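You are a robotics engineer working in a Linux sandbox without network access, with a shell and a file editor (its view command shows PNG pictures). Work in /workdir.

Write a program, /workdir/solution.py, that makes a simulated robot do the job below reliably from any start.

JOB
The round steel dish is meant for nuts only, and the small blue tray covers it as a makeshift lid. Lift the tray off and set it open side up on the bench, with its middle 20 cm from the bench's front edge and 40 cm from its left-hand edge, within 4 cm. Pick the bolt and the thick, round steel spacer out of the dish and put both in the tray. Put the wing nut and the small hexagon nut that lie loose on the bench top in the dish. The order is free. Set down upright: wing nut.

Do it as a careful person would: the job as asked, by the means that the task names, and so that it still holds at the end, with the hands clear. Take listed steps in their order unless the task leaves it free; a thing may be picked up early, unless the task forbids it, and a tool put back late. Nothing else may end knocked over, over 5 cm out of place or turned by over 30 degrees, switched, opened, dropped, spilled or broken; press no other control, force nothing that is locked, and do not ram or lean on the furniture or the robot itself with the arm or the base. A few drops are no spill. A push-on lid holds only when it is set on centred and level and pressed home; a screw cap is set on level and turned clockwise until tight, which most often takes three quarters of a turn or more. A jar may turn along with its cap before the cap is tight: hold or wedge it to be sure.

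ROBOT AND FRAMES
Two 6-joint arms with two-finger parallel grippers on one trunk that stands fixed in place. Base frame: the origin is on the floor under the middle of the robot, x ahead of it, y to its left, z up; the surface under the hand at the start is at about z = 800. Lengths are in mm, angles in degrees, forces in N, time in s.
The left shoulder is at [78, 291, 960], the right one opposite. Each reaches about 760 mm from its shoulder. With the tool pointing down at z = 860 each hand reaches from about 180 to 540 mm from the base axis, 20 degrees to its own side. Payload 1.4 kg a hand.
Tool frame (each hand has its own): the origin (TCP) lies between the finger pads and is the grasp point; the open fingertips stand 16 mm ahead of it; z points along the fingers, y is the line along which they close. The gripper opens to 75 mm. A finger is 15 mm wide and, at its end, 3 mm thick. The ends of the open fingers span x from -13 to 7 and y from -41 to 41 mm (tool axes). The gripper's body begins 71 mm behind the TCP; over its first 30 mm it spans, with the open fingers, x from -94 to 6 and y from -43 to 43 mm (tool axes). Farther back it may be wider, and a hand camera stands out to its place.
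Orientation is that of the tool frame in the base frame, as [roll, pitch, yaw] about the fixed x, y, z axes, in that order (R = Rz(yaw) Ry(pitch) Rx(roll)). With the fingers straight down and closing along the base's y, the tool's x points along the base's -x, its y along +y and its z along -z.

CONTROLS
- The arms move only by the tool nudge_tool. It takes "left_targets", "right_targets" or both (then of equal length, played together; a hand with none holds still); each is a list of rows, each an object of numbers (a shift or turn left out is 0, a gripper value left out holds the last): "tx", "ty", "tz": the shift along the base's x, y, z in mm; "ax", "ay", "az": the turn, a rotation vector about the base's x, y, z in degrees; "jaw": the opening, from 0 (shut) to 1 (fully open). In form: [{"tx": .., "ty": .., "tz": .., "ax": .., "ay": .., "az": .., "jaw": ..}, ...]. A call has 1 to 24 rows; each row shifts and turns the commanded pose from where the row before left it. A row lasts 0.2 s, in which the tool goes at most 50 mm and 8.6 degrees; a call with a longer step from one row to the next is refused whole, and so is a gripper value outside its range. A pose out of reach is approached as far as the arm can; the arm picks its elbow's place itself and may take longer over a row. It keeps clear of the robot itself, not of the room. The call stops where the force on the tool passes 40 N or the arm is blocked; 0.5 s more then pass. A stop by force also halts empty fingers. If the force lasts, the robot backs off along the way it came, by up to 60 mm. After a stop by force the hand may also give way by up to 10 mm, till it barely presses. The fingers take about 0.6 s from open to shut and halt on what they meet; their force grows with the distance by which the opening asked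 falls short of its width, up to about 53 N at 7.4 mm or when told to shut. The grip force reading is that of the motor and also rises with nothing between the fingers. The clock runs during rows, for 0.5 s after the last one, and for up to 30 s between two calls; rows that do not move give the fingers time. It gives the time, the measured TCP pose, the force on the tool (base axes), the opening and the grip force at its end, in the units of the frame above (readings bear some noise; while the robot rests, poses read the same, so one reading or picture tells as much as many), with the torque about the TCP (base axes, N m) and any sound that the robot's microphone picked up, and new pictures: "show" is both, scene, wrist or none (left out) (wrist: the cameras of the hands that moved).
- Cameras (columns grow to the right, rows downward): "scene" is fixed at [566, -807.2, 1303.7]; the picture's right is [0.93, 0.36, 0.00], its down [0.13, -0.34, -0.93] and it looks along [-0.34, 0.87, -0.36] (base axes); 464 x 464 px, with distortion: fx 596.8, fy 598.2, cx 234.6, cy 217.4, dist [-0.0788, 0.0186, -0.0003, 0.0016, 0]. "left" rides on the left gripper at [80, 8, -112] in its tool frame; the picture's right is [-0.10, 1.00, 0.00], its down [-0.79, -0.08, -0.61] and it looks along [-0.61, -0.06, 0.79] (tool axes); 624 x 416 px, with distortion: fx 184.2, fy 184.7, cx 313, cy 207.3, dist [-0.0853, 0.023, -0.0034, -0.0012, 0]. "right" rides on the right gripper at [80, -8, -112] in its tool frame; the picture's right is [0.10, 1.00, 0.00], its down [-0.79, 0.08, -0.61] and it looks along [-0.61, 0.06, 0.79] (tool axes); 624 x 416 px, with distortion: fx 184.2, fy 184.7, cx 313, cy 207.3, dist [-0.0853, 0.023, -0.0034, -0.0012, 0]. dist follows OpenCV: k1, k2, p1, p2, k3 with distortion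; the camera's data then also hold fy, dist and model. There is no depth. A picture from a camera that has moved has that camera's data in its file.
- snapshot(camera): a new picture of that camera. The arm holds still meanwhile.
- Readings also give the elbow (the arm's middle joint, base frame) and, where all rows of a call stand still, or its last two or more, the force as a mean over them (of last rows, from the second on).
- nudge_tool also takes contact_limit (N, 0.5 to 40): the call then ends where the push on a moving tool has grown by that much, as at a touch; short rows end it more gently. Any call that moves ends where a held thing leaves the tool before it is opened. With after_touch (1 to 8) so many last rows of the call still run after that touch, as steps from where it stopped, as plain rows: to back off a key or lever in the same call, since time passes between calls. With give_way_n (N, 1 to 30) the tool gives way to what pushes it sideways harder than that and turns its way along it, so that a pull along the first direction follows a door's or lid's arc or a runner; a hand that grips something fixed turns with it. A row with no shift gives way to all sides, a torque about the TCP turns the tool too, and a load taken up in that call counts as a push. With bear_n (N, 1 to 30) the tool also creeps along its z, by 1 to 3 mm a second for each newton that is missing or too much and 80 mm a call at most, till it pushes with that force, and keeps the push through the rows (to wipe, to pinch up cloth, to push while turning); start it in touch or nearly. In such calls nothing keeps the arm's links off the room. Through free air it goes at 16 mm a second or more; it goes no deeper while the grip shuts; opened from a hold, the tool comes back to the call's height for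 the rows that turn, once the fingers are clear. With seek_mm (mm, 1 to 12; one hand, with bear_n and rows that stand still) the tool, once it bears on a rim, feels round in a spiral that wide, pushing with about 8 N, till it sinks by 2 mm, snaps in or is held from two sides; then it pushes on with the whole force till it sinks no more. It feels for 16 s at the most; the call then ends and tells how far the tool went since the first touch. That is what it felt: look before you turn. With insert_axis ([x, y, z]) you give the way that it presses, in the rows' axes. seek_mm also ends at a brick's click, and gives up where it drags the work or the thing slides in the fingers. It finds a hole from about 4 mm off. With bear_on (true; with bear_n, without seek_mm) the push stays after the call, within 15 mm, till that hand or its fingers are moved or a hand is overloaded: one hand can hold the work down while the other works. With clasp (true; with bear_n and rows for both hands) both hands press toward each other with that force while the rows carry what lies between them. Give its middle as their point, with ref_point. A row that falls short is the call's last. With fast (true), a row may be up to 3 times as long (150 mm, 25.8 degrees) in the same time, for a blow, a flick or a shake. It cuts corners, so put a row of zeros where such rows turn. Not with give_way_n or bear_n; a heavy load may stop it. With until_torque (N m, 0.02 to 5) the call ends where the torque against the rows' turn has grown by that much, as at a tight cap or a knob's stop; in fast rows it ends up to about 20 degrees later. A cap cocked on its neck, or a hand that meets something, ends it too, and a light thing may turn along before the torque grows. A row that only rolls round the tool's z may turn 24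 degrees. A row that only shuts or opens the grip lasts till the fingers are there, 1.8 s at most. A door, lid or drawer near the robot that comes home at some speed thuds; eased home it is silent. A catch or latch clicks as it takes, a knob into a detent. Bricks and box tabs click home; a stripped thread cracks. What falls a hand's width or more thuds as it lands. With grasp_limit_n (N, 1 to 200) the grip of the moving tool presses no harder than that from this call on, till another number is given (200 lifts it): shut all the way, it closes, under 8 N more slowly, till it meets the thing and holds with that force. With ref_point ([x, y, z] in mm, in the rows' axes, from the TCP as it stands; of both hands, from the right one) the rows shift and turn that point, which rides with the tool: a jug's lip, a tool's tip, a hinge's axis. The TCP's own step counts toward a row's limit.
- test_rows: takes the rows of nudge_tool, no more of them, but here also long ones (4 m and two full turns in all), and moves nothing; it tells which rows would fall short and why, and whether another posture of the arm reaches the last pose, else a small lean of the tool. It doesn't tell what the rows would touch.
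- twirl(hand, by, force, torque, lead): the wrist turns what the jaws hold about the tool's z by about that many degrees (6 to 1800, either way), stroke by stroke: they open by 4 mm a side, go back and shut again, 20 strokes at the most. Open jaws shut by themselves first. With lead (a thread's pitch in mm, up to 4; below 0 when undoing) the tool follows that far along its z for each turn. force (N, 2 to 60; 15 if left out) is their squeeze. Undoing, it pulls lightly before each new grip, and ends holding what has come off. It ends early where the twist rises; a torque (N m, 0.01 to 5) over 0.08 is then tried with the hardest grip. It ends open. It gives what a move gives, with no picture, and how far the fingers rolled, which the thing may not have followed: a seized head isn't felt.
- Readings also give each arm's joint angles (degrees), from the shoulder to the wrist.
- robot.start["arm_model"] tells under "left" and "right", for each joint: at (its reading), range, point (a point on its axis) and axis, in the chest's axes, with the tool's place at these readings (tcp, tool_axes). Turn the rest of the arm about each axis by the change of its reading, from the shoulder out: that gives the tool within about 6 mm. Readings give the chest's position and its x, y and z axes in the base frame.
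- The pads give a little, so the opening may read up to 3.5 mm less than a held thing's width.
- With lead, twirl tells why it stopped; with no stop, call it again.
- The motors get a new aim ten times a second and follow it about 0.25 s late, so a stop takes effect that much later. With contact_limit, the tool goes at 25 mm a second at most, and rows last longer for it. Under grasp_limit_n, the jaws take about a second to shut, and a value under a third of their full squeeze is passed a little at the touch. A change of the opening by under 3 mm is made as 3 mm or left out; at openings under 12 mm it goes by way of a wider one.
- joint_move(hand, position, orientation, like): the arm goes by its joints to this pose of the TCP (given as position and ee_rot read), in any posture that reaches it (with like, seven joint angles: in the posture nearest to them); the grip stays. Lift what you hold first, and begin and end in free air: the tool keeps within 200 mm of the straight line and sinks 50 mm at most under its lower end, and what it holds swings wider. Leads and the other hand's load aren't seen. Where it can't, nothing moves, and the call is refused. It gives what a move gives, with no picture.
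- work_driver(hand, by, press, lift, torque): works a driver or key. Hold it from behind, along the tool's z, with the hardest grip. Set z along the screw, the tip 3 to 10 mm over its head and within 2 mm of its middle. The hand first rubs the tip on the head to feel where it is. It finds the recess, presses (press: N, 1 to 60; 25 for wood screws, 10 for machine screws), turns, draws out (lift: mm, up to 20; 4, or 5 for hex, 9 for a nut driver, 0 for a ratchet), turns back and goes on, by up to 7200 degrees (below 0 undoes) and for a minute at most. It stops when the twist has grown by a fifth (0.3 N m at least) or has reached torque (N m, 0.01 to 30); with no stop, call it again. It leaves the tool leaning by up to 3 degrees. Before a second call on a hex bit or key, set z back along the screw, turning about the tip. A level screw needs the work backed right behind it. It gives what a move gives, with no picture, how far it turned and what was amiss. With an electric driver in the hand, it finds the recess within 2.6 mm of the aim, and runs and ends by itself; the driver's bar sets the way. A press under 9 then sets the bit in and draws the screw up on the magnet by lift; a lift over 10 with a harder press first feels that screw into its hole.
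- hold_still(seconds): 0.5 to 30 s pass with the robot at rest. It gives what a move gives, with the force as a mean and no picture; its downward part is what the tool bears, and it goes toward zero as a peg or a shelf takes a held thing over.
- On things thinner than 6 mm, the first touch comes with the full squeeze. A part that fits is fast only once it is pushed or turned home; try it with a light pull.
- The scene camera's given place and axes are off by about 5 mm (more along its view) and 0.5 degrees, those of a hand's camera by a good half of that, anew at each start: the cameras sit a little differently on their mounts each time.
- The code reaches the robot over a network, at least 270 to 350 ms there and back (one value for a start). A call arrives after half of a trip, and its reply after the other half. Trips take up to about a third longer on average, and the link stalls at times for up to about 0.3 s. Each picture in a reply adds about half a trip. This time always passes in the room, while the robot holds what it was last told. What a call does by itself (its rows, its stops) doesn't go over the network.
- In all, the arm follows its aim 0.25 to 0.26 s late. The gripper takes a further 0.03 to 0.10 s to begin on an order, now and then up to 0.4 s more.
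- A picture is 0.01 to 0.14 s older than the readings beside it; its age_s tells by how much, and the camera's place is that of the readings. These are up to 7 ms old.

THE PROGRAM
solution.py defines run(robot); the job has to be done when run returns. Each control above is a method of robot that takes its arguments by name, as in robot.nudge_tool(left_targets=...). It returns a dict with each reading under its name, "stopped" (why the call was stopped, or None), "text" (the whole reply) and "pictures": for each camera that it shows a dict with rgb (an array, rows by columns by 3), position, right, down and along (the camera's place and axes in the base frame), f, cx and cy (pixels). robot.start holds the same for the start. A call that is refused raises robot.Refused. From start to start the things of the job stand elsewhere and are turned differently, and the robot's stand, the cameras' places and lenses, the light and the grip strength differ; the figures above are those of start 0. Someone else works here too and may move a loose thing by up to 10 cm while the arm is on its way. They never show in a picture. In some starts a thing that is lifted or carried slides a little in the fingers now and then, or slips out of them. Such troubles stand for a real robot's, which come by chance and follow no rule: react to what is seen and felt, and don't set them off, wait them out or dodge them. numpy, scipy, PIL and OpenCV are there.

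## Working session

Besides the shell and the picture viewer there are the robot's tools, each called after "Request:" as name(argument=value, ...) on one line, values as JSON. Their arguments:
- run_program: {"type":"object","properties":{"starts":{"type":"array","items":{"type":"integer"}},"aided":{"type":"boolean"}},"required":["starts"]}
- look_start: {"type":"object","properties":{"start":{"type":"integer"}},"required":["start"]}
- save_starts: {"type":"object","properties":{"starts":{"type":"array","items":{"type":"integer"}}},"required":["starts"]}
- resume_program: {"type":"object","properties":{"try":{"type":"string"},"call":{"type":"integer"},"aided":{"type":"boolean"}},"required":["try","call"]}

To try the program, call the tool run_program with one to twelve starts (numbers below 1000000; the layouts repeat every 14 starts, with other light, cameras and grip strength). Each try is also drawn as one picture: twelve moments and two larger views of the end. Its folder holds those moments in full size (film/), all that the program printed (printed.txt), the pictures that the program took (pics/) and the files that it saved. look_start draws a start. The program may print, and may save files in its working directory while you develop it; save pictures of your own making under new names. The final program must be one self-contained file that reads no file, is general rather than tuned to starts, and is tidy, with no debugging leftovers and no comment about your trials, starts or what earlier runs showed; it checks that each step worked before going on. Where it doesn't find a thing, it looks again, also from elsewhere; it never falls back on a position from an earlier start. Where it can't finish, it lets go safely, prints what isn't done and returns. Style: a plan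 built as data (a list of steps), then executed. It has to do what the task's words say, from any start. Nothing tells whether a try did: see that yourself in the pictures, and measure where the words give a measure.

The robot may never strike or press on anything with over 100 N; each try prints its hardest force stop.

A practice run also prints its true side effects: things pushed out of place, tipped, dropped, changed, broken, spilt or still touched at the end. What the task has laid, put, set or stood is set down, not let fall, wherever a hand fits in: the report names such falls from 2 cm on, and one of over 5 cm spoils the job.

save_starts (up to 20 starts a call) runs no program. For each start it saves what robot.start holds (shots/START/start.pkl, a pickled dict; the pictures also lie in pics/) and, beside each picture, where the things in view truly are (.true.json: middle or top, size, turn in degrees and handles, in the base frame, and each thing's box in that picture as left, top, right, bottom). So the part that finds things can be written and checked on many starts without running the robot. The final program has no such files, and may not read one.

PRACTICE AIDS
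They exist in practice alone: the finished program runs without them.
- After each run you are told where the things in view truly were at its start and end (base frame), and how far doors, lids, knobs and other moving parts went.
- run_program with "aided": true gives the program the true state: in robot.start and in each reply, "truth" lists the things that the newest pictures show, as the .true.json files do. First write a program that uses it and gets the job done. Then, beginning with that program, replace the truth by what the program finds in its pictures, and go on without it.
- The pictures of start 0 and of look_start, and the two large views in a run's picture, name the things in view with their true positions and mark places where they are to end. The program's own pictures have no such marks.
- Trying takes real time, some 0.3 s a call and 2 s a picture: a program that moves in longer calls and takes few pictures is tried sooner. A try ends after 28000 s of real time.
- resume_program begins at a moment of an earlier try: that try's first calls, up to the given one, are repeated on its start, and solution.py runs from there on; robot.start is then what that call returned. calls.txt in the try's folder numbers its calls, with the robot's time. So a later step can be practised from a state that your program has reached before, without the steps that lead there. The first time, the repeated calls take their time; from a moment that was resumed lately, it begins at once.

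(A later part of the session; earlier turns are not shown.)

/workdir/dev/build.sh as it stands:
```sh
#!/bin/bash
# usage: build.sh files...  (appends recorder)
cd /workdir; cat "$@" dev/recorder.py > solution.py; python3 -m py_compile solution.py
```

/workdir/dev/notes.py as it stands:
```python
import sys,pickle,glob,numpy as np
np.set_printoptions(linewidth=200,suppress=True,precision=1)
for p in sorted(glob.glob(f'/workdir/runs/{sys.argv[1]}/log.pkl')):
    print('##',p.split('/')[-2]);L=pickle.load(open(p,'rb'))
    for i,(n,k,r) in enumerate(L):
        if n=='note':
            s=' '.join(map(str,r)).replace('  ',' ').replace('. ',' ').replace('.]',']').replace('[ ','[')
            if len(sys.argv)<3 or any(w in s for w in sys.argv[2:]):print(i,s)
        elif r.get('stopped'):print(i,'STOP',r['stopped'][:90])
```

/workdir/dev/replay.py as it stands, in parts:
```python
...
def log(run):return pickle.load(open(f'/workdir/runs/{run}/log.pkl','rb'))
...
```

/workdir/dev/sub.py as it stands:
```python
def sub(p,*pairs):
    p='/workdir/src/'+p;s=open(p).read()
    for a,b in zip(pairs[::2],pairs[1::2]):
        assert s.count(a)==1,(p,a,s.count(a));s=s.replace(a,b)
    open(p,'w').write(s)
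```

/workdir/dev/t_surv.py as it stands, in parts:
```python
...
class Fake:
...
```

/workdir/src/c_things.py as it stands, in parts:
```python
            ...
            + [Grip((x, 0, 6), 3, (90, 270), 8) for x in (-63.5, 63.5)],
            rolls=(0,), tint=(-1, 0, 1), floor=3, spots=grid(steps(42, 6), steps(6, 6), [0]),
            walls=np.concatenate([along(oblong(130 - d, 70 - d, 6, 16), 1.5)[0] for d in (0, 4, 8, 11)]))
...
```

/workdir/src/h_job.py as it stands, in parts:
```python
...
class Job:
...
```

Request:
run_program(starts=[28,29], aided=true)

```text
start 28: the program ran to its end; ended at 295 s after 137 calls; force stops 0; side effects: none; picture: runs/012_start28/film.png
truly, at the start (base frame, mm): fuse tray middle [353.0, 70.0, 850.0], turned -90.0 degrees; workbench top top [450.0, 10.0, 800.0], turned -90.0 degrees; fuse tray top [353.0, 70.0, 845.0], turned -90.0 degrees; wing nut middle [227.0, 158.0, 810.0], turned 104.0 degrees; nut dish top [353.0, 70.0, 814.0], turned -90.0 degrees; nut middle [403.0, 175.0, 804.0], turned 29.0 degrees; insulating tape middle [453.0, 240.0, 809.0], turned -90.0 degrees; steel parts dish middle [353.0, 70.0, 821.0], turned -90.0 degrees; flat screwdriver middle [518.0, 60.0, 815.0], turned -94.0 degrees; cross screwdriver middle [573.0, 50.0, 815.0], turned -82.0 degrees; sponge middle [500.0, -300.0, 816.0]; fourth spare breaker switch middle [653.0, 470.0, 1102.0], turned to -0.0 degrees (shut 0.0, open 76.0); spare breaker middle [669.0, 470.0, 1065.0], turned -90.0 degrees
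truly, at the end (base frame, mm): fuse tray middle [398.0, -90.0, 808.0], turned -140.0 degrees; workbench top top [450.0, 10.0, 800.0], turned -90.0 degrees; bolt middle [418.0, -71.0, 813.0], turned -119.0 degrees; fuse tray top [398.0, -90.0, 803.0], turned -140.0 degrees; steel spacer middle [377.0, -106.0, 811.0], turned -80.0 degrees; wing nut middle [354.0, 93.0, 824.0], turned 104.0 degrees; nut dish top [353.0, 70.0, 814.0], turned -90.0 degrees; nut middle [353.0, 49.0, 818.0], turned 23.0 degrees; mains lead plug middle [533.0, -400.0, 825.0], turned -90.0 degrees; sponge middle [500.0, -300.0, 816.0]; insulating tape middle [453.0, 240.0, 809.0], turned -90.0 degrees; bench socket knob middle [570.0, -475.0, 832.0], turned to 45.0 degrees (shut -45.0, open 45.0); mains lead connector middle [478.0, -706.0, 810.0], turned 0.0 degrees; steel parts dish middle [353.0, 70.0, 821.0], turned -90.0 degrees; fuse test button middle [698.0, -450.0, 876.0], slid to -0.0 (shut 0.0, open 4.0); heater dial middle [704.0, -290.0, 878.0], turned to 0.0 degrees (shut 0.0, open 270.0)
truly, parts that move: fourth spare breaker switch turns from 0 (shut) to 76 (open) degrees: -0 at the start, -0 to -0 on the way, -0 at the end; third spare breaker switch turns from 0 (shut) to 76 (open) degrees: -0 at the start, -0 to -0 on the way, -0 at the end; second spare breaker switch turns from 0 (shut) to 76 (open) degrees: -0 at the start, -0 to -0 on the way, -0 at the end; bench socket knob turns from -45 (shut) to 45 (open) degrees: 45 at the start, 45 to 45 on the way, 45 at the end; fuse test button slides from 0 (shut) to 4 (open) mm: -0 at the start, -0 to -0 on the way, -0 at the end; heater dial turns from 0 (shut) to 270 (open) degrees: 0 at the start, 0 to 0 on the way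, 0 at the end; fan start button slides from 0 (shut) to 4 (open) mm: -0 at the start, -0 to -0 on the way, -0 at the end; top middle parts cabinet drawer slides from 0 (shut) to 125 (open) mm: 0 at the start, 0 to 0 on the way, 0 at the end
All done.

start 29: the program ran to its end; ended at 301 s after 141 calls; force stops 0; side effects: none; picture: runs/012_start29/film.png
truly, at the start (base frame, mm): fuse tray middle [418.0, -30.0, 850.0], turned -90.0 degrees; workbench top top [550.0, -90.0, 800.0], turned -90.0 degrees; bolt middle [418.0, -10.0, 823.0], turned -90.0 degrees; fuse tray top [418.0, -30.0, 845.0], turned -90.0 degrees; wing nut middle [408.0, 139.0, 810.0], turned -83.0 degrees; nut dish top [418.0, -30.0, 814.0], turned -90.0 degrees; nut middle [478.0, 79.0, 804.0], turned -19.0 degrees; steel parts dish middle [418.0, -30.0, 821.0], turned -90.0 degrees; insulating tape middle [518.0, 140.0, 809.0], turned -90.0 degrees; flat screwdriver middle [583.0, -40.0, 815.0], turned -94.0 degrees; cross screwdriver middle [638.0, -50.0, 815.0], turned -82.0 degrees; sponge middle [600.0, -400.0, 816.0]
truly, at the end (base frame, mm): fuse tray middle [484.0, -190.0, 808.0], turned -91.0 degrees; workbench top top [550.0, -90.0, 800.0], turned -90.0 degrees; bolt middle [483.0, -164.0, 813.0], turned -69.0 degrees; fuse tray top [484.0, -190.0, 803.0], turned -91.0 degrees; steel spacer middle [484.0, -212.0, 811.0], turned -91.0 degrees; wing nut middle [394.0, -31.0, 824.0], turned -114.0 degrees; nut dish top [418.0, -30.0, 814.0], turned -90.0 degrees; nut middle [421.0, -7.0, 818.0], turned -23.0 degrees; sponge middle [600.0, -400.0, 816.0]; mains lead plug middle [633.0, -500.0, 825.0], turned -90.0 degrees; insulating tape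 middle [518.0, 140.0, 809.0], turned -90.0 degrees; bench socket knob middle [670.0, -575.0, 832.0], turned to 45.0 degrees (shut -45.0, open 45.0); steel parts dish middle [418.0, -30.0, 821.0], turned -90.0 degrees
truly, parts that move: bench socket knob turns from -45 (shut) to 45 (open) degrees: 45 at the start, 45 to 45 on the way, 45 at the end; third spare breaker switch turns from 0 (shut) to 76 (open) degrees: -0 at the start, -0 to -0 on the way, -0 at the end; fourth spare breaker switch turns from 0 (shut) to 76 (open) degrees: -0 at the start, -0 to -0 on the way, -0 at the end; fan start button slides from 0 (shut) to 4 (open) mm: -0 at the start, -0 to -0 on the way, -0 at the end; fan stop button slides from 0 (shut) to 4 (open) mm: -0 at the start, -0 to -0 on the way, -0 at the end; heater dial turns from 0 (shut) to 270 (open) degrees: 0 at the start, 0 to 0 on the way, 0 at the end
All done.
```

```bash
cd /workdir && python3 dev/notes.py '012_*'
```

```text
## 012_start28
41 spot tray n12 r450 1.29 k0 [355 69 842] 90 err [0.7 1.5 0 ] 0 tilt 0 2.3s
42 spot wing nut n12 r450 1.05 k0 [229 159 800] 101 err [-0.2 -0.6 0 ] -2 tilt 0 8.1s
43 spot hexagon nut n12 r450 1.06 k0 [404 174 800] 20 err [-0.5 -0.5 0 ] -8 tilt 0 4.4s
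46 spot tray n1 r18 1.29 k0 [353 71 842] 90 err [-0.8 1.4 0 ] 0 tilt 0 0.1s
53 pick tray left [-90  0  0] (np.int64(0), 33.5, 6) open 23 gap 1.9 cost 1
60 spot tray n1 r18 0.87 k0 [393 -92 800] 40 err [1.4 -0.1 0 ] 0 tilt 0 0.1s
65 spot dish n2 r18 1.18 k0 [353 69 800] 0 err [-0.7 0  0 ] 0 tilt 0 0.1s
66 spot bolt n2 r130 1.35 k0 [355 90 814] 92 err [0.6 0.3 0 ] 2 tilt 0 7.1s
67 spot spacer n2 r130 1.08 k0 [353 40 814] 0 err [-0.7 0.3 0 ] 0 tilt 0 1.3s
71 spot bolt n1 r18 0.95 k0 [352 92 814] 92 err [-1.6 2.1 0 ] 2 tilt 0 0.5s
80 pick bolt right [92 -10  0] (3, 0, 1.5) open 30 gap 8.4 cost 7
83 spot tray n1 r18 0.87 k0 [391 -89 800] 39 err [-0.7 1.8 0 ] -0 tilt 0 0.1s
89 spot bolt n1 r18 1.12 k0 [414 -68 803] 62 err [-0  2.6 -1 ] 2 tilt 0 0.7s
92 spot spacer n1 r18 0.86 k0 [354 43 814] 0 err [0.3 2 0 ] 0 tilt 0 1.0s
100 pick spacer right [90 -5 0] (0, 0, 2) open 42 gap 20.0 cost 7
103 spot tray n1 r18 0.87 k0 [391 -89 800] 39 err [-0.4 0.9 0 ] -0 tilt 0 0.1s
109 spot spacer n1 r18 0.95 k0 [371 -103 803] 0 err [-4.9 1.3 -1 ] 0 tilt 0 0.9s
113 spot hexagon nut n1 r18 0.94 k0 [402 175 800] 24 err [-1.7 -1  0 ] -5 tilt 0 1.0s
122 pick hexagon nut left [-36  0  0] (0, 0, 0.5) open 36 gap 15.1 cost 1
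125 spot dish n1 r18 1.39 k0 [352 71 800] 0 err [-0.7 -0.3 0 ] 0 tilt 0 0.1s
131 spot hexagon nut n1 r18 1.17 k0 [351 49 814] 24 err [-1.8 -1.8 0 ] 1 tilt 0 0.9s
134 spot wing nut n1 r18 0.87 k0 [228 159 800] 104 err [-0.2 -1.4 0 ] 1 tilt 0 1.0s
142 pick wing nut left [-76  0  0] (0, 0, 0.5) open 32 gap 11.6 cost 1
145 spot dish n1 r18 1.06 k0 [354 70 800] 0 err [0.8 -1.2 0 ] 0 tilt 0 0.1s
151 spot wing nut n1 r18 0.75 k0 [355 94 814] 104 err [0.9 -0.4 0 ] 1 tilt 0 0.9s
156 spot tray n2 r18 0.87 k0 [393 -89 800] 40 err [-3.5 -0  0 ] -0 tilt 0 0.2s
157 spot bolt n2 r18 1.22 k0 [415 -71 803] 60 err [-2.4 -0.9 -1 ] -1 tilt 0 1.5s
158 spot spacer n2 r18 1.14 k0 [373 -106 803] 0 err [-2.5 -0.7 -1 ] 0 tilt 0 2.1s
163 spot dish n2 r18 1.32 k0 [352 71 800] 0 err [-1.2 0  0 ] 0 tilt 0 0.1s
164 spot hexagon nut n2 r18 1.02 k0 [352 49 814] 24 err [-1.5 -0.6 0 ] 1 tilt 0 1.9s
165 spot wing nut n2 r18 1.00 k0 [354 94 814] 104 err [-0.8 0.2 0 ] 1 tilt 0 1.6s
## 012_start29
41 spot tray n12 r450 1.09 k0 [417 -31 842] 90 err [-0.9 -0.5 0 ] -0 tilt 0 2.3s
42 spot wing nut n12 r450 1.21 k0 [407 138 800] 97 err [0.1 -0.8 0 ] -0 tilt 0 7.4s
43 spot hexagon nut n12 r450 1.26 k0 [477 78 800] 44 err [0 -0.6 0 ] 2 tilt 0 4.4s
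46 spot tray n1 r18 1.09 k0 [417 -30 842] 90 err [-0.1 0.4 0 ] -0 tilt 0 0.1s
52 pick tray right [90 0 0] (np.int64(0), 33.5, 6) open 23 gap 1.9 cost 0
59 spot tray n1 r18 1.15 k0 [488 -188 800] 90 err [1.4 0.8 0 ] -0 tilt 0 0.1s
64 spot dish n2 r18 1.08 k0 [418 -28 800] 0 err [0.8 1.5 0 ] 0 tilt 0 0.1s
65 spot bolt n2 r130 0.91 k0 [419 -9 814] 90 err [1.6 0.5 0 ] 0 tilt 0 7.3s
66 spot spacer n2 r130 1.03 k0 [418 -59 814] 0 err [0.7 0.7 0 ] 0 tilt 0 1.6s
69 spot bolt n1 r18 0.69 k0 [419 -8 814] 93 err [1.8 1.6 0 ] 3 tilt 0 0.7s
78 pick bolt right [93 0 0] (3, 0, 1.5) open 30 gap 8.5 cost 1
81 spot tray n1 r18 1.15 k0 [489 -188 800] 90 err [1.6 0.1 0 ] -0 tilt 0 0.1s
88 spot bolt n1 r18 0.60 k0 [487 -162 803] 115 err [3.9 1.9 -1 ] 4 tilt 0 0.8s
91 spot spacer n1 r18 1.11 k0 [419 -59 814] 0 err [1.9 0.8 0 ] 0 tilt 0 0.9s
100 pick spacer right [90 -5 0] (0, 0, 2) open 35 gap 20.0 cost 18
103 spot tray n1 r18 1.15 k0 [488 -189 800] 90 err [1.9 0.4 0 ] 0 tilt 0 0.1s
109 spot spacer n1 r18 0.95 k0 [488 -210 803] 0 err [4.8 1.9 -1 ] 0 tilt 0 1.0s
113 spot hexagon nut n1 r18 0.99 k0 [479 78 800] 36 err [1.3 -0.9 0 ] -5 tilt 0 1.1s
122 pick hexagon nut left [36 -5 0] (0, 0, 0.5) open 36 gap 15.2 cost 4
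125 spot dish n1 r18 0.94 k0 [420 -31 800] 0 err [2.3 -1.2 0 ] 0 tilt 0 0.0s
132 spot hexagon nut n1 r18 0.87 k0 [423 -6 814] 40 err [1.9 0.9 0 ] 3 tilt 0 0.9s
135 spot wing nut n1 r18 0.96 k0 [409 139 800] 97 err [0.9 0.2 0 ] -0 tilt 0 1.0s
144 pick wing nut left [-83  0  0] (0, 0, 0.5) open 32 gap 11.5 cost 0
147 spot dish n1 r18 1.42 k0 [420 -30 800] 0 err [2 -0.6 0 ] 0 tilt 0 0.1s
154 spot wing nut n1 r18 0.92 k0 [396 -29 814] 64 err [1.6 1.3 0 ] -1 tilt 0 0.9s
160 spot tray n2 r18 1.15 k0 [487 -190 800] 89 err [3.3 -0.6 0 ] 1 tilt 0 0.2s
161 spot bolt n2 r18 0.72 k0 [488 -163 803] 113 err [5.1 0.2 -1 ] 2 tilt 0 1.7s
162 spot spacer n2 r18 0.94 k0 [488 -211 803] 0 err [4.4 0.3 -1 ] 0 tilt 0 2.4s
167 spot dish n2 r18 1.06 k0 [419 -30 800] 0 err [1.3 -0.3 0 ] 0 tilt 0 0.1s
168 spot hexagon nut n2 r18 0.80 k0 [423 -6 814] 36 err [2.1 0.6 0 ] -0 tilt 0 2.1s
169 spot wing nut n2 r18 0.89 k0 [395 -30 814] 70 err [1.2 -0.3 0 ] 4 tilt 0 2.0s
```

```bash
cd /workdir/dev && python3 - <<'EOF'
from sub import sub
sub('c_things.py','floor=3,','floor=3.5,')
EOF
cd .. && dev/build.sh src/*.py && cp -r src old/src_v2
```

```text
(no output)
```

Request:
run_program(starts=[30,31,32,33,34,35,36,37,38,39,40,41], aided=true)

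```text
start 30: the program ran to its end; ended at 396 s after 142 calls; force stops 0; side effects: none; picture: runs/013_start30/film.png
truly, at the start (base frame, mm): fuse tray middle [424.0, 20.0, 850.0], turned -90.0 degrees; workbench top top [500.0, -40.0, 800.0], turned -90.0 degrees; fuse tray top [424.0, 20.0, 845.0], turned -90.0 degrees; steel spacer middle [424.0, -10.0, 821.0], turned -90.0 degrees; wing nut middle [316.0, 159.0, 810.0], turned 37.0 degrees; nut dish top [424.0, 20.0, 814.0], turned -90.0 degrees; nut middle [368.0, 199.0, 804.0], turned 146.0 degrees; steel parts dish middle [424.0, 20.0, 821.0], turned -90.0 degrees; insulating tape middle [524.0, 190.0, 809.0], turned -90.0 degrees; flat screwdriver middle [589.0, 10.0, 815.0], turned -94.0 degrees; cross screwdriver middle [644.0, 0.0, 815.0], turned -82.0 degrees; sponge middle [550.0, -350.0, 816.0]
truly, at the end (base frame, mm): fuse tray middle [441.0, -137.0, 808.0], turned -89.0 degrees; workbench top top [500.0, -40.0, 800.0], turned -90.0 degrees; bolt middle [440.0, -163.0, 813.0], turned -69.0 degrees; fuse tray top [441.0, -137.0, 803.0], turned -89.0 degrees; steel spacer middle [440.0, -113.0, 811.0], turned -90.0 degrees; wing nut middle [443.0, 34.0, 824.0], turned 29.0 degrees; nut dish top [425.0, 20.0, 814.0], turned -90.0 degrees; nut middle [404.0, 25.0, 818.0], turned 145.0 degrees; sponge middle [550.0, -350.0, 816.0]; mains lead plug middle [583.0, -450.0, 825.0], turned -90.0 degrees; insulating tape middle [524.0, 190.0, 809.0], turned -90.0 degrees; bench socket knob middle [620.0, -525.0, 832.0], turned to 45.0 degrees (shut -45.0, open 45.0); spare breaker middle [719.0, 420.0, 1065.0], turned -90.0 degrees; spare breaker middle [719.0, 480.0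, 1065.0], turned -90.0 degrees; steel parts dish middle [425.0, 20.0, 821.0], turned -90.0 degrees; spare breaker middle [719.0, 540.0, 1065.0], turned -90.0 degrees
truly, parts that move: third spare breaker switch turns from 0 (shut) to 76 (open) degrees: -0 at the start, -0 to -0 on the way, -0 at the end; second spare breaker switch turns from 0 (shut) to 76 (open) degrees: -0 at the start, -0 to -0 on the way, -0 at the end; bench socket knob turns from -45 (shut) to 45 (open) degrees: 45 at the start, 45 to 45 on the way, 45 at the end; fan start button slides from 0 (shut) to 4 (open) mm: -0 at the start, -0 to -0 on the way, -0 at the end; fan stop button slides from 0 (shut) to 4 (open) mm: -0 at the start, -0 to -0 on the way, -0 at the end; heater dial turns from 0 (shut) to 270 (open) degrees: 0 at the start, 0 to 0 on the way, 0 at the end; fourth spare breaker switch turns from 0 (shut) to 76 (open) degrees: -0 at the start, -0 to -0 on the way, -0 at the end
All done.

start 31: the program did not end by itself; ended at 74 s after 40 calls; force stops 0; side effects: none; picture: runs/013_start31/film.png
truly, at the start (base frame, mm): fuse tray middle [434.0, 20.0, 850.0], turned -90.0 degrees; workbench top top [550.0, -40.0, 800.0], turned -90.0 degrees; fuse tray top [434.0, 20.0, 845.0], turned -90.0 degrees; wing nut middle [354.0, 183.0, 810.0], turned 170.0 degrees; nut middle [368.0, 124.0, 804.0], turned -126.0 degrees; steel parts dish middle [434.0, 20.0, 821.0], turned -90.0 degrees; insulating tape middle [534.0, 190.0, 809.0], turned -90.0 degrees; flat screwdriver middle [599.0, 10.0, 815.0], turned -94.0 degrees; sponge middle [600.0, -350.0, 816.0]; cross screwdriver middle [654.0, 0.0, 815.0], turned -82.0 degrees
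truly, at the end (base frame, mm): fuse tray middle [434.0, 20.0, 850.0], turned -90.0 degrees; workbench top top [550.0, -40.0, 800.0], turned -90.0 degrees; fuse tray top [434.0, 20.0, 845.0], turned -90.0 degrees; steel spacer middle [434.0, -10.0, 821.0], turned -90.0 degrees; wing nut middle [354.0, 183.0, 810.0], turned 170.0 degrees; nut dish top [434.0, 20.0, 814.0], turned -90.0 degrees; nut middle [368.0, 124.0, 804.0], turned -126.0 degrees; sponge middle [600.0, -350.0, 816.0]; insulating tape middle [534.0, 190.0, 809.0], turned -90.0 degrees; mains lead plug middle [633.0, -450.0, 825.0], turned -90.0 degrees; bench socket knob middle [670.0, -525.0, 832.0], turned to 45.0 degrees (shut -45.0, open 45.0)
truly, parts that move: bench socket knob turns from -45 (shut) to 45 (open) degrees: 45 at the start, 45 to 45 on the way, 45 at the end; fan start button slides from 0 (shut) to 4 (open) mm: -0 at the start, -0 to -0 on the way, -0 at the end; fan stop button slides from 0 (shut) to 4 (open) mm: -0 at the start, -0 to -0 on the way, -0 at the end; heater dial turns from 0 (shut) to 270 (open) degrees: 0 at the start, 0 to 0 on the way, 0 at the end

start 32: the program ran to its end; ended at 302 s after 132 calls; force stops 0; side effects: none; picture: runs/013_start32/film.png
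truly, at the start (base frame, mm): fuse tray middle [373.0, 20.0, 850.0], turned -90.0 degrees; workbench top top [450.0, -40.0, 800.0], turned -90.0 degrees; fuse tray top [373.0, 20.0, 845.0], turned -90.0 degrees; steel spacer middle [373.0, -10.0, 821.0], turned -90.0 degrees; wing nut middle [227.0, 156.0, 810.0], turned -154.0 degrees; nut dish top [373.0, 20.0, 814.0], turned -90.0 degrees; nut middle [255.0, 200.0, 804.0], turned -24.0 degrees; insulating tape middle [473.0, 190.0, 809.0], turned -90.0 degrees; steel parts dish middle [373.0, 20.0, 821.0], turned -90.0 degrees; flat screwdriver middle [538.0, 10.0, 815.0], turned -94.0 degrees; cross screwdriver middle [593.0, 0.0, 815.0], turned -82.0 degrees; fourth spare breaker switch middle [653.0, 420.0, 1102.0], turned to -0.0 degrees (shut 0.0, open 76.0); spare breaker middle [669.0, 420.0, 1065.0], turned -90.0 degrees; sponge middle [500.0, -350.0, 816.0]; third spare breaker switch middle [653.0, 480.0, 1102.0], turned to -0.0 degrees (shut 0.0, open 76.0); spare breaker middle [669.0, 480.0, 1065.0], turned -90.0 degrees
truly, at the end (base frame, mm): fuse tray middle [391.0, -138.0, 808.0], turned -92.0 degrees; workbench top top [450.0, -40.0, 800.0], turned -90.0 degrees; bolt middle [389.0, -119.0, 813.0], turned -81.0 degrees; fuse tray top [391.0, -138.0, 803.0], turned -92.0 degrees; steel spacer middle [391.0, -168.0, 811.0], turned -91.0 degrees; wing nut middle [374.0, 44.0, 824.0], turned -154.0 degrees; nut dish top [373.0, 20.0, 814.0], turned -90.0 degrees; nut middle [352.0, 19.0, 818.0], turned -20.0 degrees; sponge middle [500.0, -350.0, 816.0]; mains lead plug middle [533.0, -450.0, 825.0], turned -90.0 degrees; insulating tape middle [473.0, 190.0, 809.0], turned -90.0 degrees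; bench socket knob middle [570.0, -525.0, 832.0], turned to 45.0 degrees (shut -45.0, open 45.0); fuse test button middle [698.0, -500.0, 876.0], slid to -0.0 (shut 0.0, open 4.0); heater dial middle [704.0, -340.0, 878.0], turned to 0.0 degrees (shut 0.0, open 270.0); mains lead connector middle [478.0, -756.0, 810.0], turned 0.0 degrees; steel parts dish middle [373.0, 20.0, 821.0], turned -90.0 degrees
truly, parts that move: fourth spare breaker switch turns from 0 (shut) to 76 (open) degrees: -0 at the start, -0 to -0 on the way, -0 at the end; third spare breaker switch turns from 0 (shut) to 76 (open) degrees: -0 at the start, -0 to -0 on the way, -0 at the end; second spare breaker switch turns from 0 (shut) to 76 (open) degrees: -0 at the start, -0 to -0 on the way, -0 at the end; bench socket knob turns from -45 (shut) to 45 (open) degrees: 45 at the start, 45 to 45 on the way, 45 at the end; fuse test button slides from 0 (shut) to 4 (open) mm: -0 at the start, -0 to -0 on the way, -0 at the end; top left parts cabinet drawer slides from 0 (shut) to 125 (open) mm: 0 at the start, 0 to 0 on the way, 0 at the end; fan start button slides from 0 (shut) to 4 (open) mm: -0 at the start, -0 to -0 on the way, -0 at the end; fan stop button slides from 0 (shut) to 4 (open) mm: -0 at the start, -0 to -0 on the way, -0 at the end
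All done.

start 33: the program ran to its end; ended at 368 s after 164 calls; force stops 0; side effects: none; picture: runs/013_start33/film.png
truly, at the start (base frame, mm): fuse tray middle [512.0, 20.0, 850.0], turned -90.0 degrees; workbench top top [500.0, -40.0, 800.0], turned -90.0 degrees; fuse tray top [512.0, 20.0, 845.0], turned -90.0 degrees; wing nut middle [432.0, 167.0, 810.0], turned -31.0 degrees; nut dish top [512.0, 20.0, 814.0], turned -90.0 degrees; nut middle [493.0, 187.0, 804.0], turned -149.0 degrees; steel parts dish middle [512.0, 20.0, 821.0], turned -90.0 degrees; sponge middle [550.0, -350.0, 816.0]; insulating tape middle [612.0, 190.0, 809.0], turned -90.0 degrees; mains lead plug middle [583.0, -450.0, 825.0], turned -90.0 degrees
truly, at the end (base frame, mm): fuse tray middle [439.0, -137.0, 808.0], turned -90.0 degrees; workbench top top [500.0, -40.0, 800.0], turned -90.0 degrees; bolt middle [442.0, -113.0, 813.0], turned -68.0 degrees; fuse tray top [439.0, -137.0, 803.0], turned -90.0 degrees; steel spacer middle [439.0, -161.0, 811.0], turned -150.0 degrees; wing nut middle [514.0, 43.0, 824.0], turned 0.0 degrees; nut dish top [512.0, 20.0, 814.0], turned -90.0 degrees; nut middle [487.0, 28.0, 818.0], turned -148.0 degrees; sponge middle [550.0, -350.0, 816.0]; mains lead plug middle [583.0, -450.0, 825.0], turned -90.0 degrees; bench socket knob middle [620.0, -525.0, 832.0], turned to 45.0 degrees (shut -45.0, open 45.0); spare breaker middle [719.0, 420.0, 1065.0], turned -90.0 degrees; insulating tape middle [612.0, 190.0, 809.0], turned -90.0 degrees; mains lead connector middle [528.0, -756.0, 810.0], turned 0.0 degrees
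truly, parts that move: fourth spare breaker switch turns from 0 (shut) to 76 (open) degrees: -0 at the start, -0 to -0 on the way, -0 at the end; third spare breaker switch turns from 0 (shut) to 76 (open) degrees: -0 at the start, -0 to -0 on the way, -0 at the end; second spare breaker switch turns from 0 (shut) to 76 (open) degrees: -0 at the start, -0 to -0 on the way, -0 at the end; bench socket knob turns from -45 (shut) to 45 (open) degrees: 45 at the start, 45 to 45 on the way, 45 at the end; fan start button slides from 0 (shut) to 4 (open) mm: -0 at the start, -0 to -0 on the way, -0 at the end; top left parts cabinet drawer slides from 0 (shut) to 125 (open) mm: 0 at the start, 0 to 0 on the way, 0 at the end; fan stop button slides from 0 (shut) to 4 (open) mm: -0 at the start, -0 to -0 on the way, -0 at the end; heater dial turns from 0 (shut) to 270 (open) degrees: 0 at the start, 0 to 0 on the way, 0 at the end
All done.

start 34: the program ran to its end; ended at 300 s after 129 calls; force stops 0; side effects: none; picture: runs/013_start34/film.png
truly, at the start (base frame, mm): fuse tray middle [371.0, 70.0, 850.0], turned -90.0 degrees; workbench top top [450.0, 10.0, 800.0], turned -90.0 degrees; fuse tray top [371.0, 70.0, 845.0], turned -90.0 degrees; steel spacer middle [371.0, 40.0, 821.0], turned -90.0 degrees; wing nut middle [262.0, 103.0, 810.0], turned -23.0 degrees; nut dish top [371.0, 70.0, 814.0], turned -90.0 degrees; nut middle [473.0, 125.0, 804.0], turned 106.0 degrees; steel parts dish middle [371.0, 70.0, 821.0], turned -90.0 degrees; insulating tape middle [471.0, 240.0, 809.0], turned -90.0 degrees; flat screwdriver middle [536.0, 60.0, 815.0], turned -94.0 degrees; cross screwdriver middle [591.0, 50.0, 815.0], turned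 -82.0 degrees; sponge middle [500.0, -300.0, 816.0]; fourth spare breaker switch middle [653.0, 470.0, 1102.0], turned to -0.0 degrees (shut 0.0, open 76.0); spare breaker middle [669.0, 470.0, 1065.0], turned -90.0 degrees
truly, at the end (base frame, mm): fuse tray middle [392.0, -91.0, 808.0], turned -130.0 degrees; workbench top top [450.0, 10.0, 800.0], turned -90.0 degrees; bolt middle [399.0, -69.0, 813.0], turned -149.0 degrees; fuse tray top [392.0, -91.0, 803.0], turned -130.0 degrees; steel spacer middle [373.0, -110.0, 811.0], turned -70.0 degrees; wing nut middle [374.0, 45.0, 824.0], turned -22.0 degrees; nut dish top [371.0, 70.0, 814.0], turned -90.0 degrees; nut middle [345.0, 72.0, 818.0], turned 100.0 degrees; mains lead plug middle [533.0, -400.0, 825.0], turned -90.0 degrees; sponge middle [500.0, -300.0, 816.0]; insulating tape middle [471.0, 240.0, 809.0], turned -90.0 degrees; bench socket knob middle [570.0, -475.0, 832.0], turned to 45.0 degrees (shut -45.0, open 45.0); mains lead connector middle [478.0, -706.0, 810.0], turned 0.0 degrees; steel parts dish middle [371.0, 70.0, 821.0], turned -90.0 degrees; fuse test button middle [698.0, -450.0, 876.0], slid to -0.0 (shut 0.0, open 4.0); heater dial middle [704.0, -290.0, 878.0], turned to 0.0 degrees (shut 0.0, open 270.0)
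truly, parts that move: fourth spare breaker switch turns from 0 (shut) to 76 (open) degrees: -0 at the start, -0 to -0 on the way, -0 at the end; third spare breaker switch turns from 0 (shut) to 76 (open) degrees: -0 at the start, -0 to -0 on the way, -0 at the end; bench socket knob turns from -45 (shut) to 45 (open) degrees: 45 at the start, 45 to 45 on the way, 45 at the end; fuse test button slides from 0 (shut) to 4 (open) mm: -0 at the start, -0 to -0 on the way, -0 at the end; heater dial turns from 0 (shut) to 270 (open) degrees: 0 at the start, 0 to 0 on the way, 0 at the end; fan start button slides from 0 (shut) to 4 (open) mm: -0 at the start, -0 to -0 on the way, -0 at the end; top middle parts cabinet drawer slides from 0 (shut) to 125 (open) mm: 0 at the start, 0 to 0 on the way, 0 at the end; bottom middle parts cabinet drawer slides from 0 (shut) to 125 (open) mm: 0 at the start, 0 to 0 on the way, 0 at the end
All done.

start 35: the program did not end by itself; ended at 73 s after 40 calls; force stops 0; side effects: none; picture: runs/013_start35/film.png
truly, at the start (base frame, mm): fuse tray middle [403.0, 20.0, 850.0], turned -90.0 degrees; workbench top top [550.0, -40.0, 800.0], turned -90.0 degrees; fuse tray top [403.0, 20.0, 845.0], turned -90.0 degrees; steel spacer middle [403.0, -10.0, 821.0], turned -90.0 degrees; wing nut middle [418.0, 199.0, 810.0], turned 177.0 degrees; nut dish top [403.0, 20.0, 814.0], turned -90.0 degrees; nut middle [387.0, 166.0, 804.0], turned -84.0 degrees; steel parts dish middle [403.0, 20.0, 821.0], turned -90.0 degrees; insulating tape middle [503.0, 190.0, 809.0], turned -90.0 degrees; flat screwdriver middle [568.0, 10.0, 815.0], turned -94.0 degrees; cross screwdriver middle [623.0, 0.0,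 815.0], turned -82.0 degrees
truly, at the end (base frame, mm): fuse tray middle [403.0, 20.0, 850.0], turned -90.0 degrees; workbench top top [550.0, -40.0, 800.0], turned -90.0 degrees; fuse tray top [403.0, 20.0, 845.0], turned -90.0 degrees; steel spacer middle [403.0, -10.0, 821.0], turned -90.0 degrees; wing nut middle [418.0, 199.0, 810.0], turned 177.0 degrees; nut dish top [403.0, 20.0, 814.0], turned -90.0 degrees; nut middle [387.0, 166.0, 804.0], turned -84.0 degrees; insulating tape middle [503.0, 190.0, 809.0], turned -90.0 degrees; sponge middle [600.0, -350.0, 816.0]; mains lead plug middle [633.0, -450.0, 825.0], turned -90.0 degrees; bench socket knob middle [670.0, -525.0, 832.0], turned to 45.0 degrees (shut -45.0, open 45.0); steel parts dish middle [403.0, 20.0, 821.0], turned -90.0 degrees
truly, parts that move: bench socket knob turns from -45 (shut) to 45 (open) degrees: 45 at the start, 45 to 45 on the way, 45 at the end; fan start button slides from 0 (shut) to 4 (open) mm: -0 at the start, -0 to -0 on the way, -0 at the end; fan stop button slides from 0 (shut) to 4 (open) mm: -0 at the start, -0 to -0 on the way, -0 at the end; heater dial turns from 0 (shut) to 270 (open) degrees: 0 at the start, 0 to 0 on the way, 0 at the end

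start 36: the program ran to its end; ended at 323 s after 140 calls; force stops 0; side effects: none; picture: runs/013_start36/film.png
truly, at the start (base frame, mm): fuse tray middle [519.0, 20.0, 850.0], turned -90.0 degrees; workbench top top [500.0, -40.0, 800.0], turned -90.0 degrees; fuse tray top [519.0, 20.0, 845.0], turned -90.0 degrees; steel spacer middle [519.0, -10.0, 821.0], turned -90.0 degrees; wing nut middle [377.0, 76.0, 810.0], turned 73.0 degrees; nut dish top [519.0, 20.0, 814.0], turned -90.0 degrees; nut middle [433.0, 211.0, 804.0], turned 78.0 degrees; steel parts dish middle [519.0, 20.0, 821.0], turned -90.0 degrees; insulating tape middle [619.0, 190.0, 809.0], turned -90.0 degrees; flat screwdriver middle [684.0, 10.0, 815.0], turned -94.0 degrees; sponge middle [550.0, -350.0, 816.0]
truly, at the end (base frame, mm): fuse tray middle [436.0, -148.0, 808.0], turned -90.0 degrees; workbench top top [500.0, -40.0, 800.0], turned -90.0 degrees; bolt middle [444.0, -124.0, 813.0], turned -68.0 degrees; fuse tray top [436.0, -148.0, 803.0], turned -90.0 degrees; steel spacer middle [437.0, -176.0, 811.0], turned -40.0 degrees; wing nut middle [504.0, 0.0, 824.0], turned 50.0 degrees; nut dish top [519.0, 21.0, 814.0], turned -90.0 degrees; nut middle [494.0, 30.0, 818.0], turned 46.0 degrees; sponge middle [550.0, -350.0, 816.0]; mains lead plug middle [583.0, -450.0, 825.0], turned -90.0 degrees; bench socket knob middle [620.0, -525.0, 832.0], turned to 45.0 degrees (shut -45.0, open 45.0); spare breaker middle [718.0, 420.0, 1065.0], turned -90.0 degrees; spare breaker middle [718.0, 480.0, 1065.0], turned -90.0 degrees; insulating tape middle [619.0, 190.0, 809.0], turned -90.0 degrees; mains lead connector middle [528.0, -756.0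, 810.0], turned 0.0 degrees
truly, parts that move: third spare breaker switch turns from 0 (shut) to 76 (open) degrees: -0 at the start, -0 to -0 on the way, -0 at the end; second spare breaker switch turns from 0 (shut) to 76 (open) degrees: -0 at the start, -0 to -0 on the way, -0 at the end; bench socket knob turns from -45 (shut) to 45 (open) degrees: 45 at the start, 45 to 45 on the way, 45 at the end; fourth spare breaker switch turns from 0 (shut) to 76 (open) degrees: -0 at the start, -0 to -0 on the way, -0 at the end; fan start button slides from 0 (shut) to 4 (open) mm: -0 at the start, -0 to -0 on the way, -0 at the end; top left parts cabinet drawer slides from 0 (shut) to 125 (open) mm: 0 at the start, 0 to 0 on the way, 0 at the end; fan stop button slides from 0 (shut) to 4 (open) mm: -0 at the start, -0 to -0 on the way, -0 at the end; heater dial turns from 0 (shut) to 270 (open) degrees: 0 at the start, 0 to 0 on the way, 0 at the end
All done.

start 37: the program ran to its end; ended at 323 s after 137 calls; force stops 0; side effects: none; picture: runs/013_start37/film.png
truly, at the start (base frame, mm): fuse tray middle [460.0, 5.0, 850.0], turned -90.0 degrees; workbench top top [500.0, -90.0, 800.0], turned -90.0 degrees; bolt middle [460.0, 25.0, 823.0], turned -90.0 degrees; fuse tray top [460.0, 5.0, 845.0], turned -90.0 degrees; steel spacer middle [460.0, -25.0, 821.0], turned -90.0 degrees; wing nut middle [294.0, 110.0, 810.0], turned -82.0 degrees; nut dish top [460.0, 5.0, 814.0], turned -90.0 degrees; nut middle [505.0, 112.0, 804.0], turned -112.0 degrees; steel parts dish middle [460.0, 5.0, 821.0], turned -90.0 degrees; insulating tape middle [560.0, 175.0, 809.0], turned -90.0 degrees; flat screwdriver middle [625.0,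 -5.0, 815.0], turned -94.0 degrees
truly, at the end (base frame, mm): fuse tray middle [444.0, -190.0, 808.0], turned -88.0 degrees; workbench top top [500.0, -90.0, 800.0], turned -90.0 degrees; bolt middle [443.0, -166.0, 813.0], turned -68.0 degrees; fuse tray top [444.0, -190.0, 803.0], turned -88.0 degrees; steel spacer middle [444.0, -214.0, 811.0], turned -90.0 degrees; wing nut middle [436.0, 5.0, 824.0], turned -113.0 degrees; nut dish top [460.0, 5.0, 814.0], turned -90.0 degrees; nut middle [461.0, 31.0, 818.0], turned -112.0 degrees; sponge middle [550.0, -400.0, 816.0]; mains lead plug middle [583.0, -500.0, 825.0], turned -90.0 degrees; bench socket knob middle [620.0, -575.0, 832.0], turned to 45.0 degrees (shut -45.0, open 45.0); insulating tape middle [560.0, 175.0, 809.0], turned -90.0 degrees
truly, parts that move: third spare breaker switch turns from 0 (shut) to 76 (open) degrees: -0 at the start, -0 to -0 on the way, -0 at the end; fourth spare breaker switch turns from 0 (shut) to 76 (open) degrees: -0 at the start, -0 to -0 on the way, -0 at the end; second spare breaker switch turns from 0 (shut) to 76 (open) degrees: -0 at the start, -0 to -0 on the way, -0 at the end; bench socket knob turns from -45 (shut) to 45 (open) degrees: 45 at the start, 45 to 45 on the way, 45 at the end; fan start button slides from 0 (shut) to 4 (open) mm: -0 at the start, -0 to -0 on the way, -0 at the end; fan stop button slides from 0 (shut) to 4 (open) mm: -0 at the start, -0 to -0 on the way, -0 at the end; heater dial turns from 0 (shut) to 270 (open) degrees: 0 at the start, 0 to 0 on the way, 0 at the end; bottom left parts cabinet drawer slides from 0 (shut) to 125 (open) mm: 0 at the start, 0 to 0 on the way, 0 at the end
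All done.

start 38: the program ran to its end; ended at 396 s after 137 calls; force stops 0; side effects: none; picture: runs/013_start38/film.png
truly, at the start (base frame, mm): fuse tray middle [456.0, 20.0, 850.0], turned -90.0 degrees; workbench top top [600.0, -40.0, 800.0], turned -90.0 degrees; fuse tray top [456.0, 20.0, 845.0], turned -90.0 degrees; wing nut middle [380.0, 177.0, 810.0], turned 180.0 degrees; nut dish top [456.0, 20.0, 814.0], turned -90.0 degrees; nut middle [472.0, 168.0, 804.0], turned -47.0 degrees; steel parts dish middle [456.0, 20.0, 821.0], turned -90.0 degrees; insulating tape middle [556.0, 190.0, 809.0], turned -90.0 degrees; flat screwdriver middle [621.0, 10.0, 815.0], turned -94.0 degrees; cross screwdriver middle [676.0, 0.0, 815.0], turned -82.0 degrees
truly, at the end (base frame, mm): fuse tray middle [536.0, -140.0, 808.0], turned -90.0 degrees; workbench top top [600.0, -40.0, 800.0], turned -90.0 degrees; bolt middle [534.0, -163.0, 813.0], turned -119.0 degrees; fuse tray top [536.0, -140.0, 803.0], turned -90.0 degrees; steel spacer middle [534.0, -109.0, 811.0], turned -100.0 degrees; wing nut middle [439.0, 5.0, 824.0], turned -133.0 degrees; nut dish top [456.0, 20.0, 814.0], turned -90.0 degrees; nut middle [448.0, 42.0, 818.0], turned -87.0 degrees; insulating tape middle [556.0, 190.0, 809.0], turned -90.0 degrees; mains lead plug middle [683.0, -450.0, 825.0], turned -90.0 degrees; steel parts dish middle [456.0, 20.0, 821.0], turned -90.0 degrees
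truly, parts that move: fan start button slides from 0 (shut) to 4 (open) mm: -0 at the start, -0 to -0 on the way, -0 at the end; fan stop button slides from 0 (shut) to 4 (open) mm: -0 at the start, -0 to -0 on the way, -0 at the end; heater dial turns from 0 (shut) to 270 (open) degrees: 0 at the start, 0 to 0 on the way, 0 at the end; bench socket knob turns from -45 (shut) to 45 (open) degrees: 45 at the start, 45 to 45 on the way, 45 at the end
All done.

start 39: the program ran to its end; ended at 376 s after 137 calls; force stops 0; side effects: none; picture: runs/013_start39/film.png
truly, at the start (base frame, mm): fuse tray middle [476.0, 20.0, 850.0], turned -90.0 degrees; workbench top top [450.0, -40.0, 800.0], turned -90.0 degrees; bolt middle [476.0, 40.0, 823.0], turned -90.0 degrees; fuse tray top [476.0, 20.0, 845.0], turned -90.0 degrees; wing nut middle [324.0, 199.0, 810.0], turned 86.0 degrees; nut dish top [476.0, 20.0, 814.0], turned -90.0 degrees; nut middle [404.0, 199.0, 804.0], turned -117.0 degrees; steel parts dish middle [476.0, 20.0, 821.0], turned -90.0 degrees; sponge middle [500.0, -350.0, 816.0]; flat screwdriver middle [641.0, 10.0, 815.0], turned -94.0 degrees; insulating tape middle [576.0, 190.0, 809.0], turned -90.0 degrees; mains lead plug middle [533.0, -450.0, 825.0], turned -90.0 degrees; cross screwdriver middle [696.0, 0.0, 815.0], turned -82.0 degrees
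truly, at the end (base frame, mm): fuse tray middle [389.0, -140.0, 808.0], turned -90.0 degrees; workbench top top [450.0, -40.0, 800.0], turned -90.0 degrees; bolt middle [390.0, -161.0, 813.0], turned -70.0 degrees; fuse tray top [389.0, -140.0, 803.0], turned -90.0 degrees; steel spacer middle [390.0, -106.0, 811.0], turned -90.0 degrees; wing nut middle [452.0, 3.0, 824.0], turned 36.0 degrees; nut dish top [476.0, 20.0, 814.0], turned -90.0 degrees; nut middle [460.0, 35.0, 818.0], turned -139.0 degrees; sponge middle [500.0, -350.0, 816.0]; mains lead plug middle [533.0, -450.0, 825.0], turned -90.0 degrees; bench socket knob middle [570.0, -525.0, 832.0], turned to 45.0 degrees (shut -45.0, open 45.0); spare breaker middle [669.0, 420.0, 1065.0], turned -90.0 degrees; insulating tape middle [576.0, 190.0, 809.0], turned -90.0 degrees; fuse test button middle [698.0, -500.0, 876.0], slid to -0.0 (shut 0.0, open 4.0); heater dial middle [704.0, -340.0, 878.0], turned to 0.0 degrees (shut 0.0, open 270.0); mains lead connector middle [478.0, -756.0, 810.0], turned 0.0 degrees
truly, parts that move: third spare breaker switch turns from 0 (shut) to 76 (open) degrees: -0 at the start, -0 to -0 on the way, -0 at the end; second spare breaker switch turns from 0 (shut) to 76 (open) degrees: -0 at the start, -0 to -0 on the way, -0 at the end; first spare breaker switch turns from 0 (shut) to 76 (open) degrees: -0 at the start, -0 to -0 on the way, -0 at the end; bench socket knob turns from -45 (shut) to 45 (open) degrees: 45 at the start, 45 to 45 on the way, 45 at the end; fuse test button slides from 0 (shut) to 4 (open) mm: -0 at the start, -0 to -0 on the way, -0 at the end; heater dial turns from 0 (shut) to 270 (open) degrees: 0 at the start, 0 to 0 on the way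, 0 at the end; fourth spare breaker switch turns from 0 (shut) to 76 (open) degrees: -0 at the start, -0 to -0 on the way, -0 at the end; top left parts cabinet drawer slides from 0 (shut) to 125 (open) mm: 0 at the start, 0 to 0 on the way, 0 at the end
All done.

start 40: the program ran to its end; ended at 325 s after 139 calls; force stops 0; side effects: none; picture: runs/013_start40/film.png
truly, at the start (base frame, mm): fuse tray middle [512.0, 70.0, 850.0], turned -90.0 degrees; workbench top top [450.0, 10.0, 800.0], turned -90.0 degrees; bolt middle [512.0, 90.0, 823.0], turned -90.0 degrees; fuse tray top [512.0, 70.0, 845.0], turned -90.0 degrees; steel spacer middle [512.0, 40.0, 821.0], turned -90.0 degrees; wing nut middle [418.0, 249.0, 810.0], turned 147.0 degrees; nut middle [562.0, 178.0, 804.0], turned -114.0 degrees; steel parts dish middle [512.0, 70.0, 821.0], turned -90.0 degrees; insulating tape middle [612.0, 240.0, 809.0], turned -90.0 degrees; sponge middle [500.0, -300.0, 816.0]; fourth spare breaker switch middle [653.0, 470.0, 1102.0], turned to -0.0 degrees (shut 0.0, open 76.0); spare breaker middle [669.0, 470.0, 1065.0], turned -90.0 degrees; flat screwdriver middle [677.0, 60.0, 815.0], turned -94.0 degrees
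truly, at the end (base frame, mm): fuse tray middle [393.0, -89.0, 808.0], turned -130.0 degrees; workbench top top [450.0, 10.0, 800.0], turned -90.0 degrees; bolt middle [410.0, -67.0, 813.0], turned -110.0 degrees; fuse tray top [393.0, -89.0, 803.0], turned -130.0 degrees; steel spacer middle [374.0, -102.0, 811.0], turned -51.0 degrees; wing nut middle [510.0, 94.0, 824.0], turned 57.0 degrees; nut dish top [512.0, 70.0, 814.0], turned -90.0 degrees; nut middle [488.0, 70.0, 818.0], turned -117.0 degrees; mains lead plug middle [533.0, -400.0, 825.0], turned -90.0 degrees; sponge middle [500.0, -300.0, 816.0]; bench socket knob middle [570.0, -475.0, 832.0], turned to 45.0 degrees (shut -45.0, open 45.0); spare breaker middle [669.0, 470.0, 1065.0], turned -90.0 degrees; mains lead connector middle [478.0, -706.0, 810.0], turned 0.0 degrees; insulating tape middle [612.0, 240.0, 809.0], turned -90.0 degrees; fuse test button middle [698.0, -450.0, 876.0], slid to -0.0 (shut 0.0, open 4.0); heater dial middle [704.0, -290.0, 878.0], turned to 0.0 degrees (shut 0.0, open 270.0)
truly, parts that move: fourth spare breaker switch turns from 0 (shut) to 76 (open) degrees: -0 at the start, -0 to -0 on the way, -0 at the end; third spare breaker switch turns from 0 (shut) to 76 (open) degrees: -0 at the start, -0 to -0 on the way, -0 at the end; second spare breaker switch turns from 0 (shut) to 76 (open) degrees: -0 at the start, -0 to -0 on the way, -0 at the end; bench socket knob turns from -45 (shut) to 45 (open) degrees: 45 at the start, 45 to 45 on the way, 45 at the end; fuse test button slides from 0 (shut) to 4 (open) mm: -0 at the start, -0 to -0 on the way, -0 at the end; heater dial turns from 0 (shut) to 270 (open) degrees: 0 at the start, 0 to 0 on the way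, 0 at the end; fan start button slides from 0 (shut) to 4 (open) mm: -0 at the start, -0 to -0 on the way, -0 at the end; top middle parts cabinet drawer slides from 0 (shut) to 125 (open) mm: 0 at the start, 0 to 0 on the way, 0 at the end
All done.

start 41: the program ran to its end; ended at 317 s after 138 calls; force stops 0; side effects: none; picture: runs/013_start41/film.png
truly, at the start (base frame, mm): fuse tray middle [553.0, 70.0, 850.0], turned -90.0 degrees; workbench top top [550.0, 10.0, 800.0], turned -90.0 degrees; bolt middle [553.0, 90.0, 823.0], turned -90.0 degrees; fuse tray top [553.0, 70.0, 845.0], turned -90.0 degrees; steel spacer middle [553.0, 40.0, 821.0], turned -90.0 degrees; wing nut middle [536.0, 170.0, 810.0], turned -163.0 degrees; nut dish top [553.0, 70.0, 814.0], turned -90.0 degrees; nut middle [517.0, 212.0, 804.0], turned -57.0 degrees; steel parts dish middle [553.0, 70.0, 821.0], turned -90.0 degrees; insulating tape middle [653.0, 240.0, 809.0], turned -90.0 degrees; sponge middle [600.0, -300.0, 816.0]
truly, at the end (base frame, mm): fuse tray middle [490.0, -92.0, 808.0], turned -80.0 degrees; workbench top top [550.0, 10.0, 800.0], turned -90.0 degrees; bolt middle [485.0, -70.0, 813.0], turned -89.0 degrees; fuse tray top [490.0, -92.0, 803.0], turned -80.0 degrees; steel spacer middle [496.0, -122.0, 811.0], turned -88.0 degrees; wing nut middle [547.0, 46.0, 824.0], turned -124.0 degrees; nut dish top [553.0, 70.0, 814.0], turned -90.0 degrees; nut middle [532.0, 84.0, 818.0], turned -35.0 degrees; sponge middle [600.0, -300.0, 816.0]; mains lead plug middle [633.0, -400.0, 825.0], turned -90.0 degrees; bench socket knob middle [670.0, -475.0, 832.0], turned to 45.0 degrees (shut -45.0, open 45.0); insulating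 tape middle [653.0, 240.0, 809.0], turned -90.0 degrees; mains lead connector middle [578.0, -706.0, 810.0], turned 0.0 degrees
truly, parts that move: bench socket knob turns from -45 (shut) to 45 (open) degrees: 45 at the start, 45 to 45 on the way, 45 at the end; fan start button slides from 0 (shut) to 4 (open) mm: -0 at the start, -0 to -0 on the way, -0 at the end; fan stop button slides from 0 (shut) to 4 (open) mm: -0 at the start, -0 to -0 on the way, -0 at the end; heater dial turns from 0 (shut) to 270 (open) degrees: 0 at the start, 0 to 0 on the way, 0 at the end
All done.
```

```bash
cd /workdir; for s in 31 35; do ls runs/013_start$s; tail -5 runs/013_start$s/printed.txt; tail -3 runs/013_start$s/calls.txt | cut -c1-200; done; free -m; cat /sys/fs/cgroup/memory.max /sys/fs/cgroup/memory.events /sys/fs/cgroup/memory.peak 2>/dev/null; dmesg 2>/dev/null | tail -5; du -sh runs; ls -la --time-style=full-iso runs/013_*/log.pkl | awk '{print $5,$7,$9}'
```

```text
calls.txt
film
film.png
pics
printed.txt
solution.py
38 69.8 s nudge_tool
39 70.3 s snapshot
40 73.8 s nudge_tool
calls.txt
film
film.png
pics
printed.txt
solution.py
38 68.6 s nudge_tool
39 69.0 s snapshot
40 72.7 s nudge_tool
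               total        used        free      shared  buff/cache   available
Mem:            3984         358        3212          13         638        3626
Swap:              0           0           0
1.7G	runs
30080297 08:17:16.537928244 runs/013_start30/log.pkl
27710009 08:17:37.429929126 runs/013_start32/log.pkl
34075702 08:16:58.277927474 runs/013_start33/log.pkl
27703641 08:17:37.293929120 runs/013_start34/log.pkl
27739815 08:17:09.297927939 runs/013_start36/log.pkl
27729167 08:16:59.593927530 runs/013_start37/log.pkl
27670724 08:17:04.425927734 runs/013_start38/log.pkl
27737623 08:16:53.633927278 runs/013_start39/log.pkl
28525731 08:17:47.733929560 runs/013_start40/log.pkl
28504942 08:17:38.837929185 runs/013_start41/log.pkl
```

```bash
cd /workdir/dev && cat > t_mem.py <<'EOF'
from t_surv import *
import resource,tracemalloc,cProfile,pstats
L=log('013_start30')[:45];f=Fake(L);job=Job(f)
def rss():return resource.getrusage(resource.RUSAGE_SELF).ru_maxrss//1024
print('rss',rss())
pr=cProfile.Profile();pr.runcall(job.survey);print('rss',rss())
pstats.Stats(pr).sort_stats('cumtime').print_stats(22)
EOF
export OMP_NUM_THREADS=1 OPENBLAS_NUM_THREADS=1; python3 t_mem.py | cut -c1-130
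```

```text
rss 125Traceback (most recent call last):
  File "/workdir/dev/t_mem.py", line 6, in <module>
    pr=cProfile.Profile();pr.runcall(job.survey);print('rss',rss())
                          ~~~~~~~~~~^^^^^^^^^^^^
    return func(*args, **kw)
  File "lib", line 1162, in survey
  File "lib", line 889, in go
  File "lib", line 884, in drive
  File "lib", line 856, in call
  File "/workdir/dev/t_surv.py", line 9, in nudge_tool
    while s.L[s.i][0]!='snapshot':s.last=s.L[s.i][2];s.i+=1
          ~~~^^^^^
IndexError: list index out of range
```

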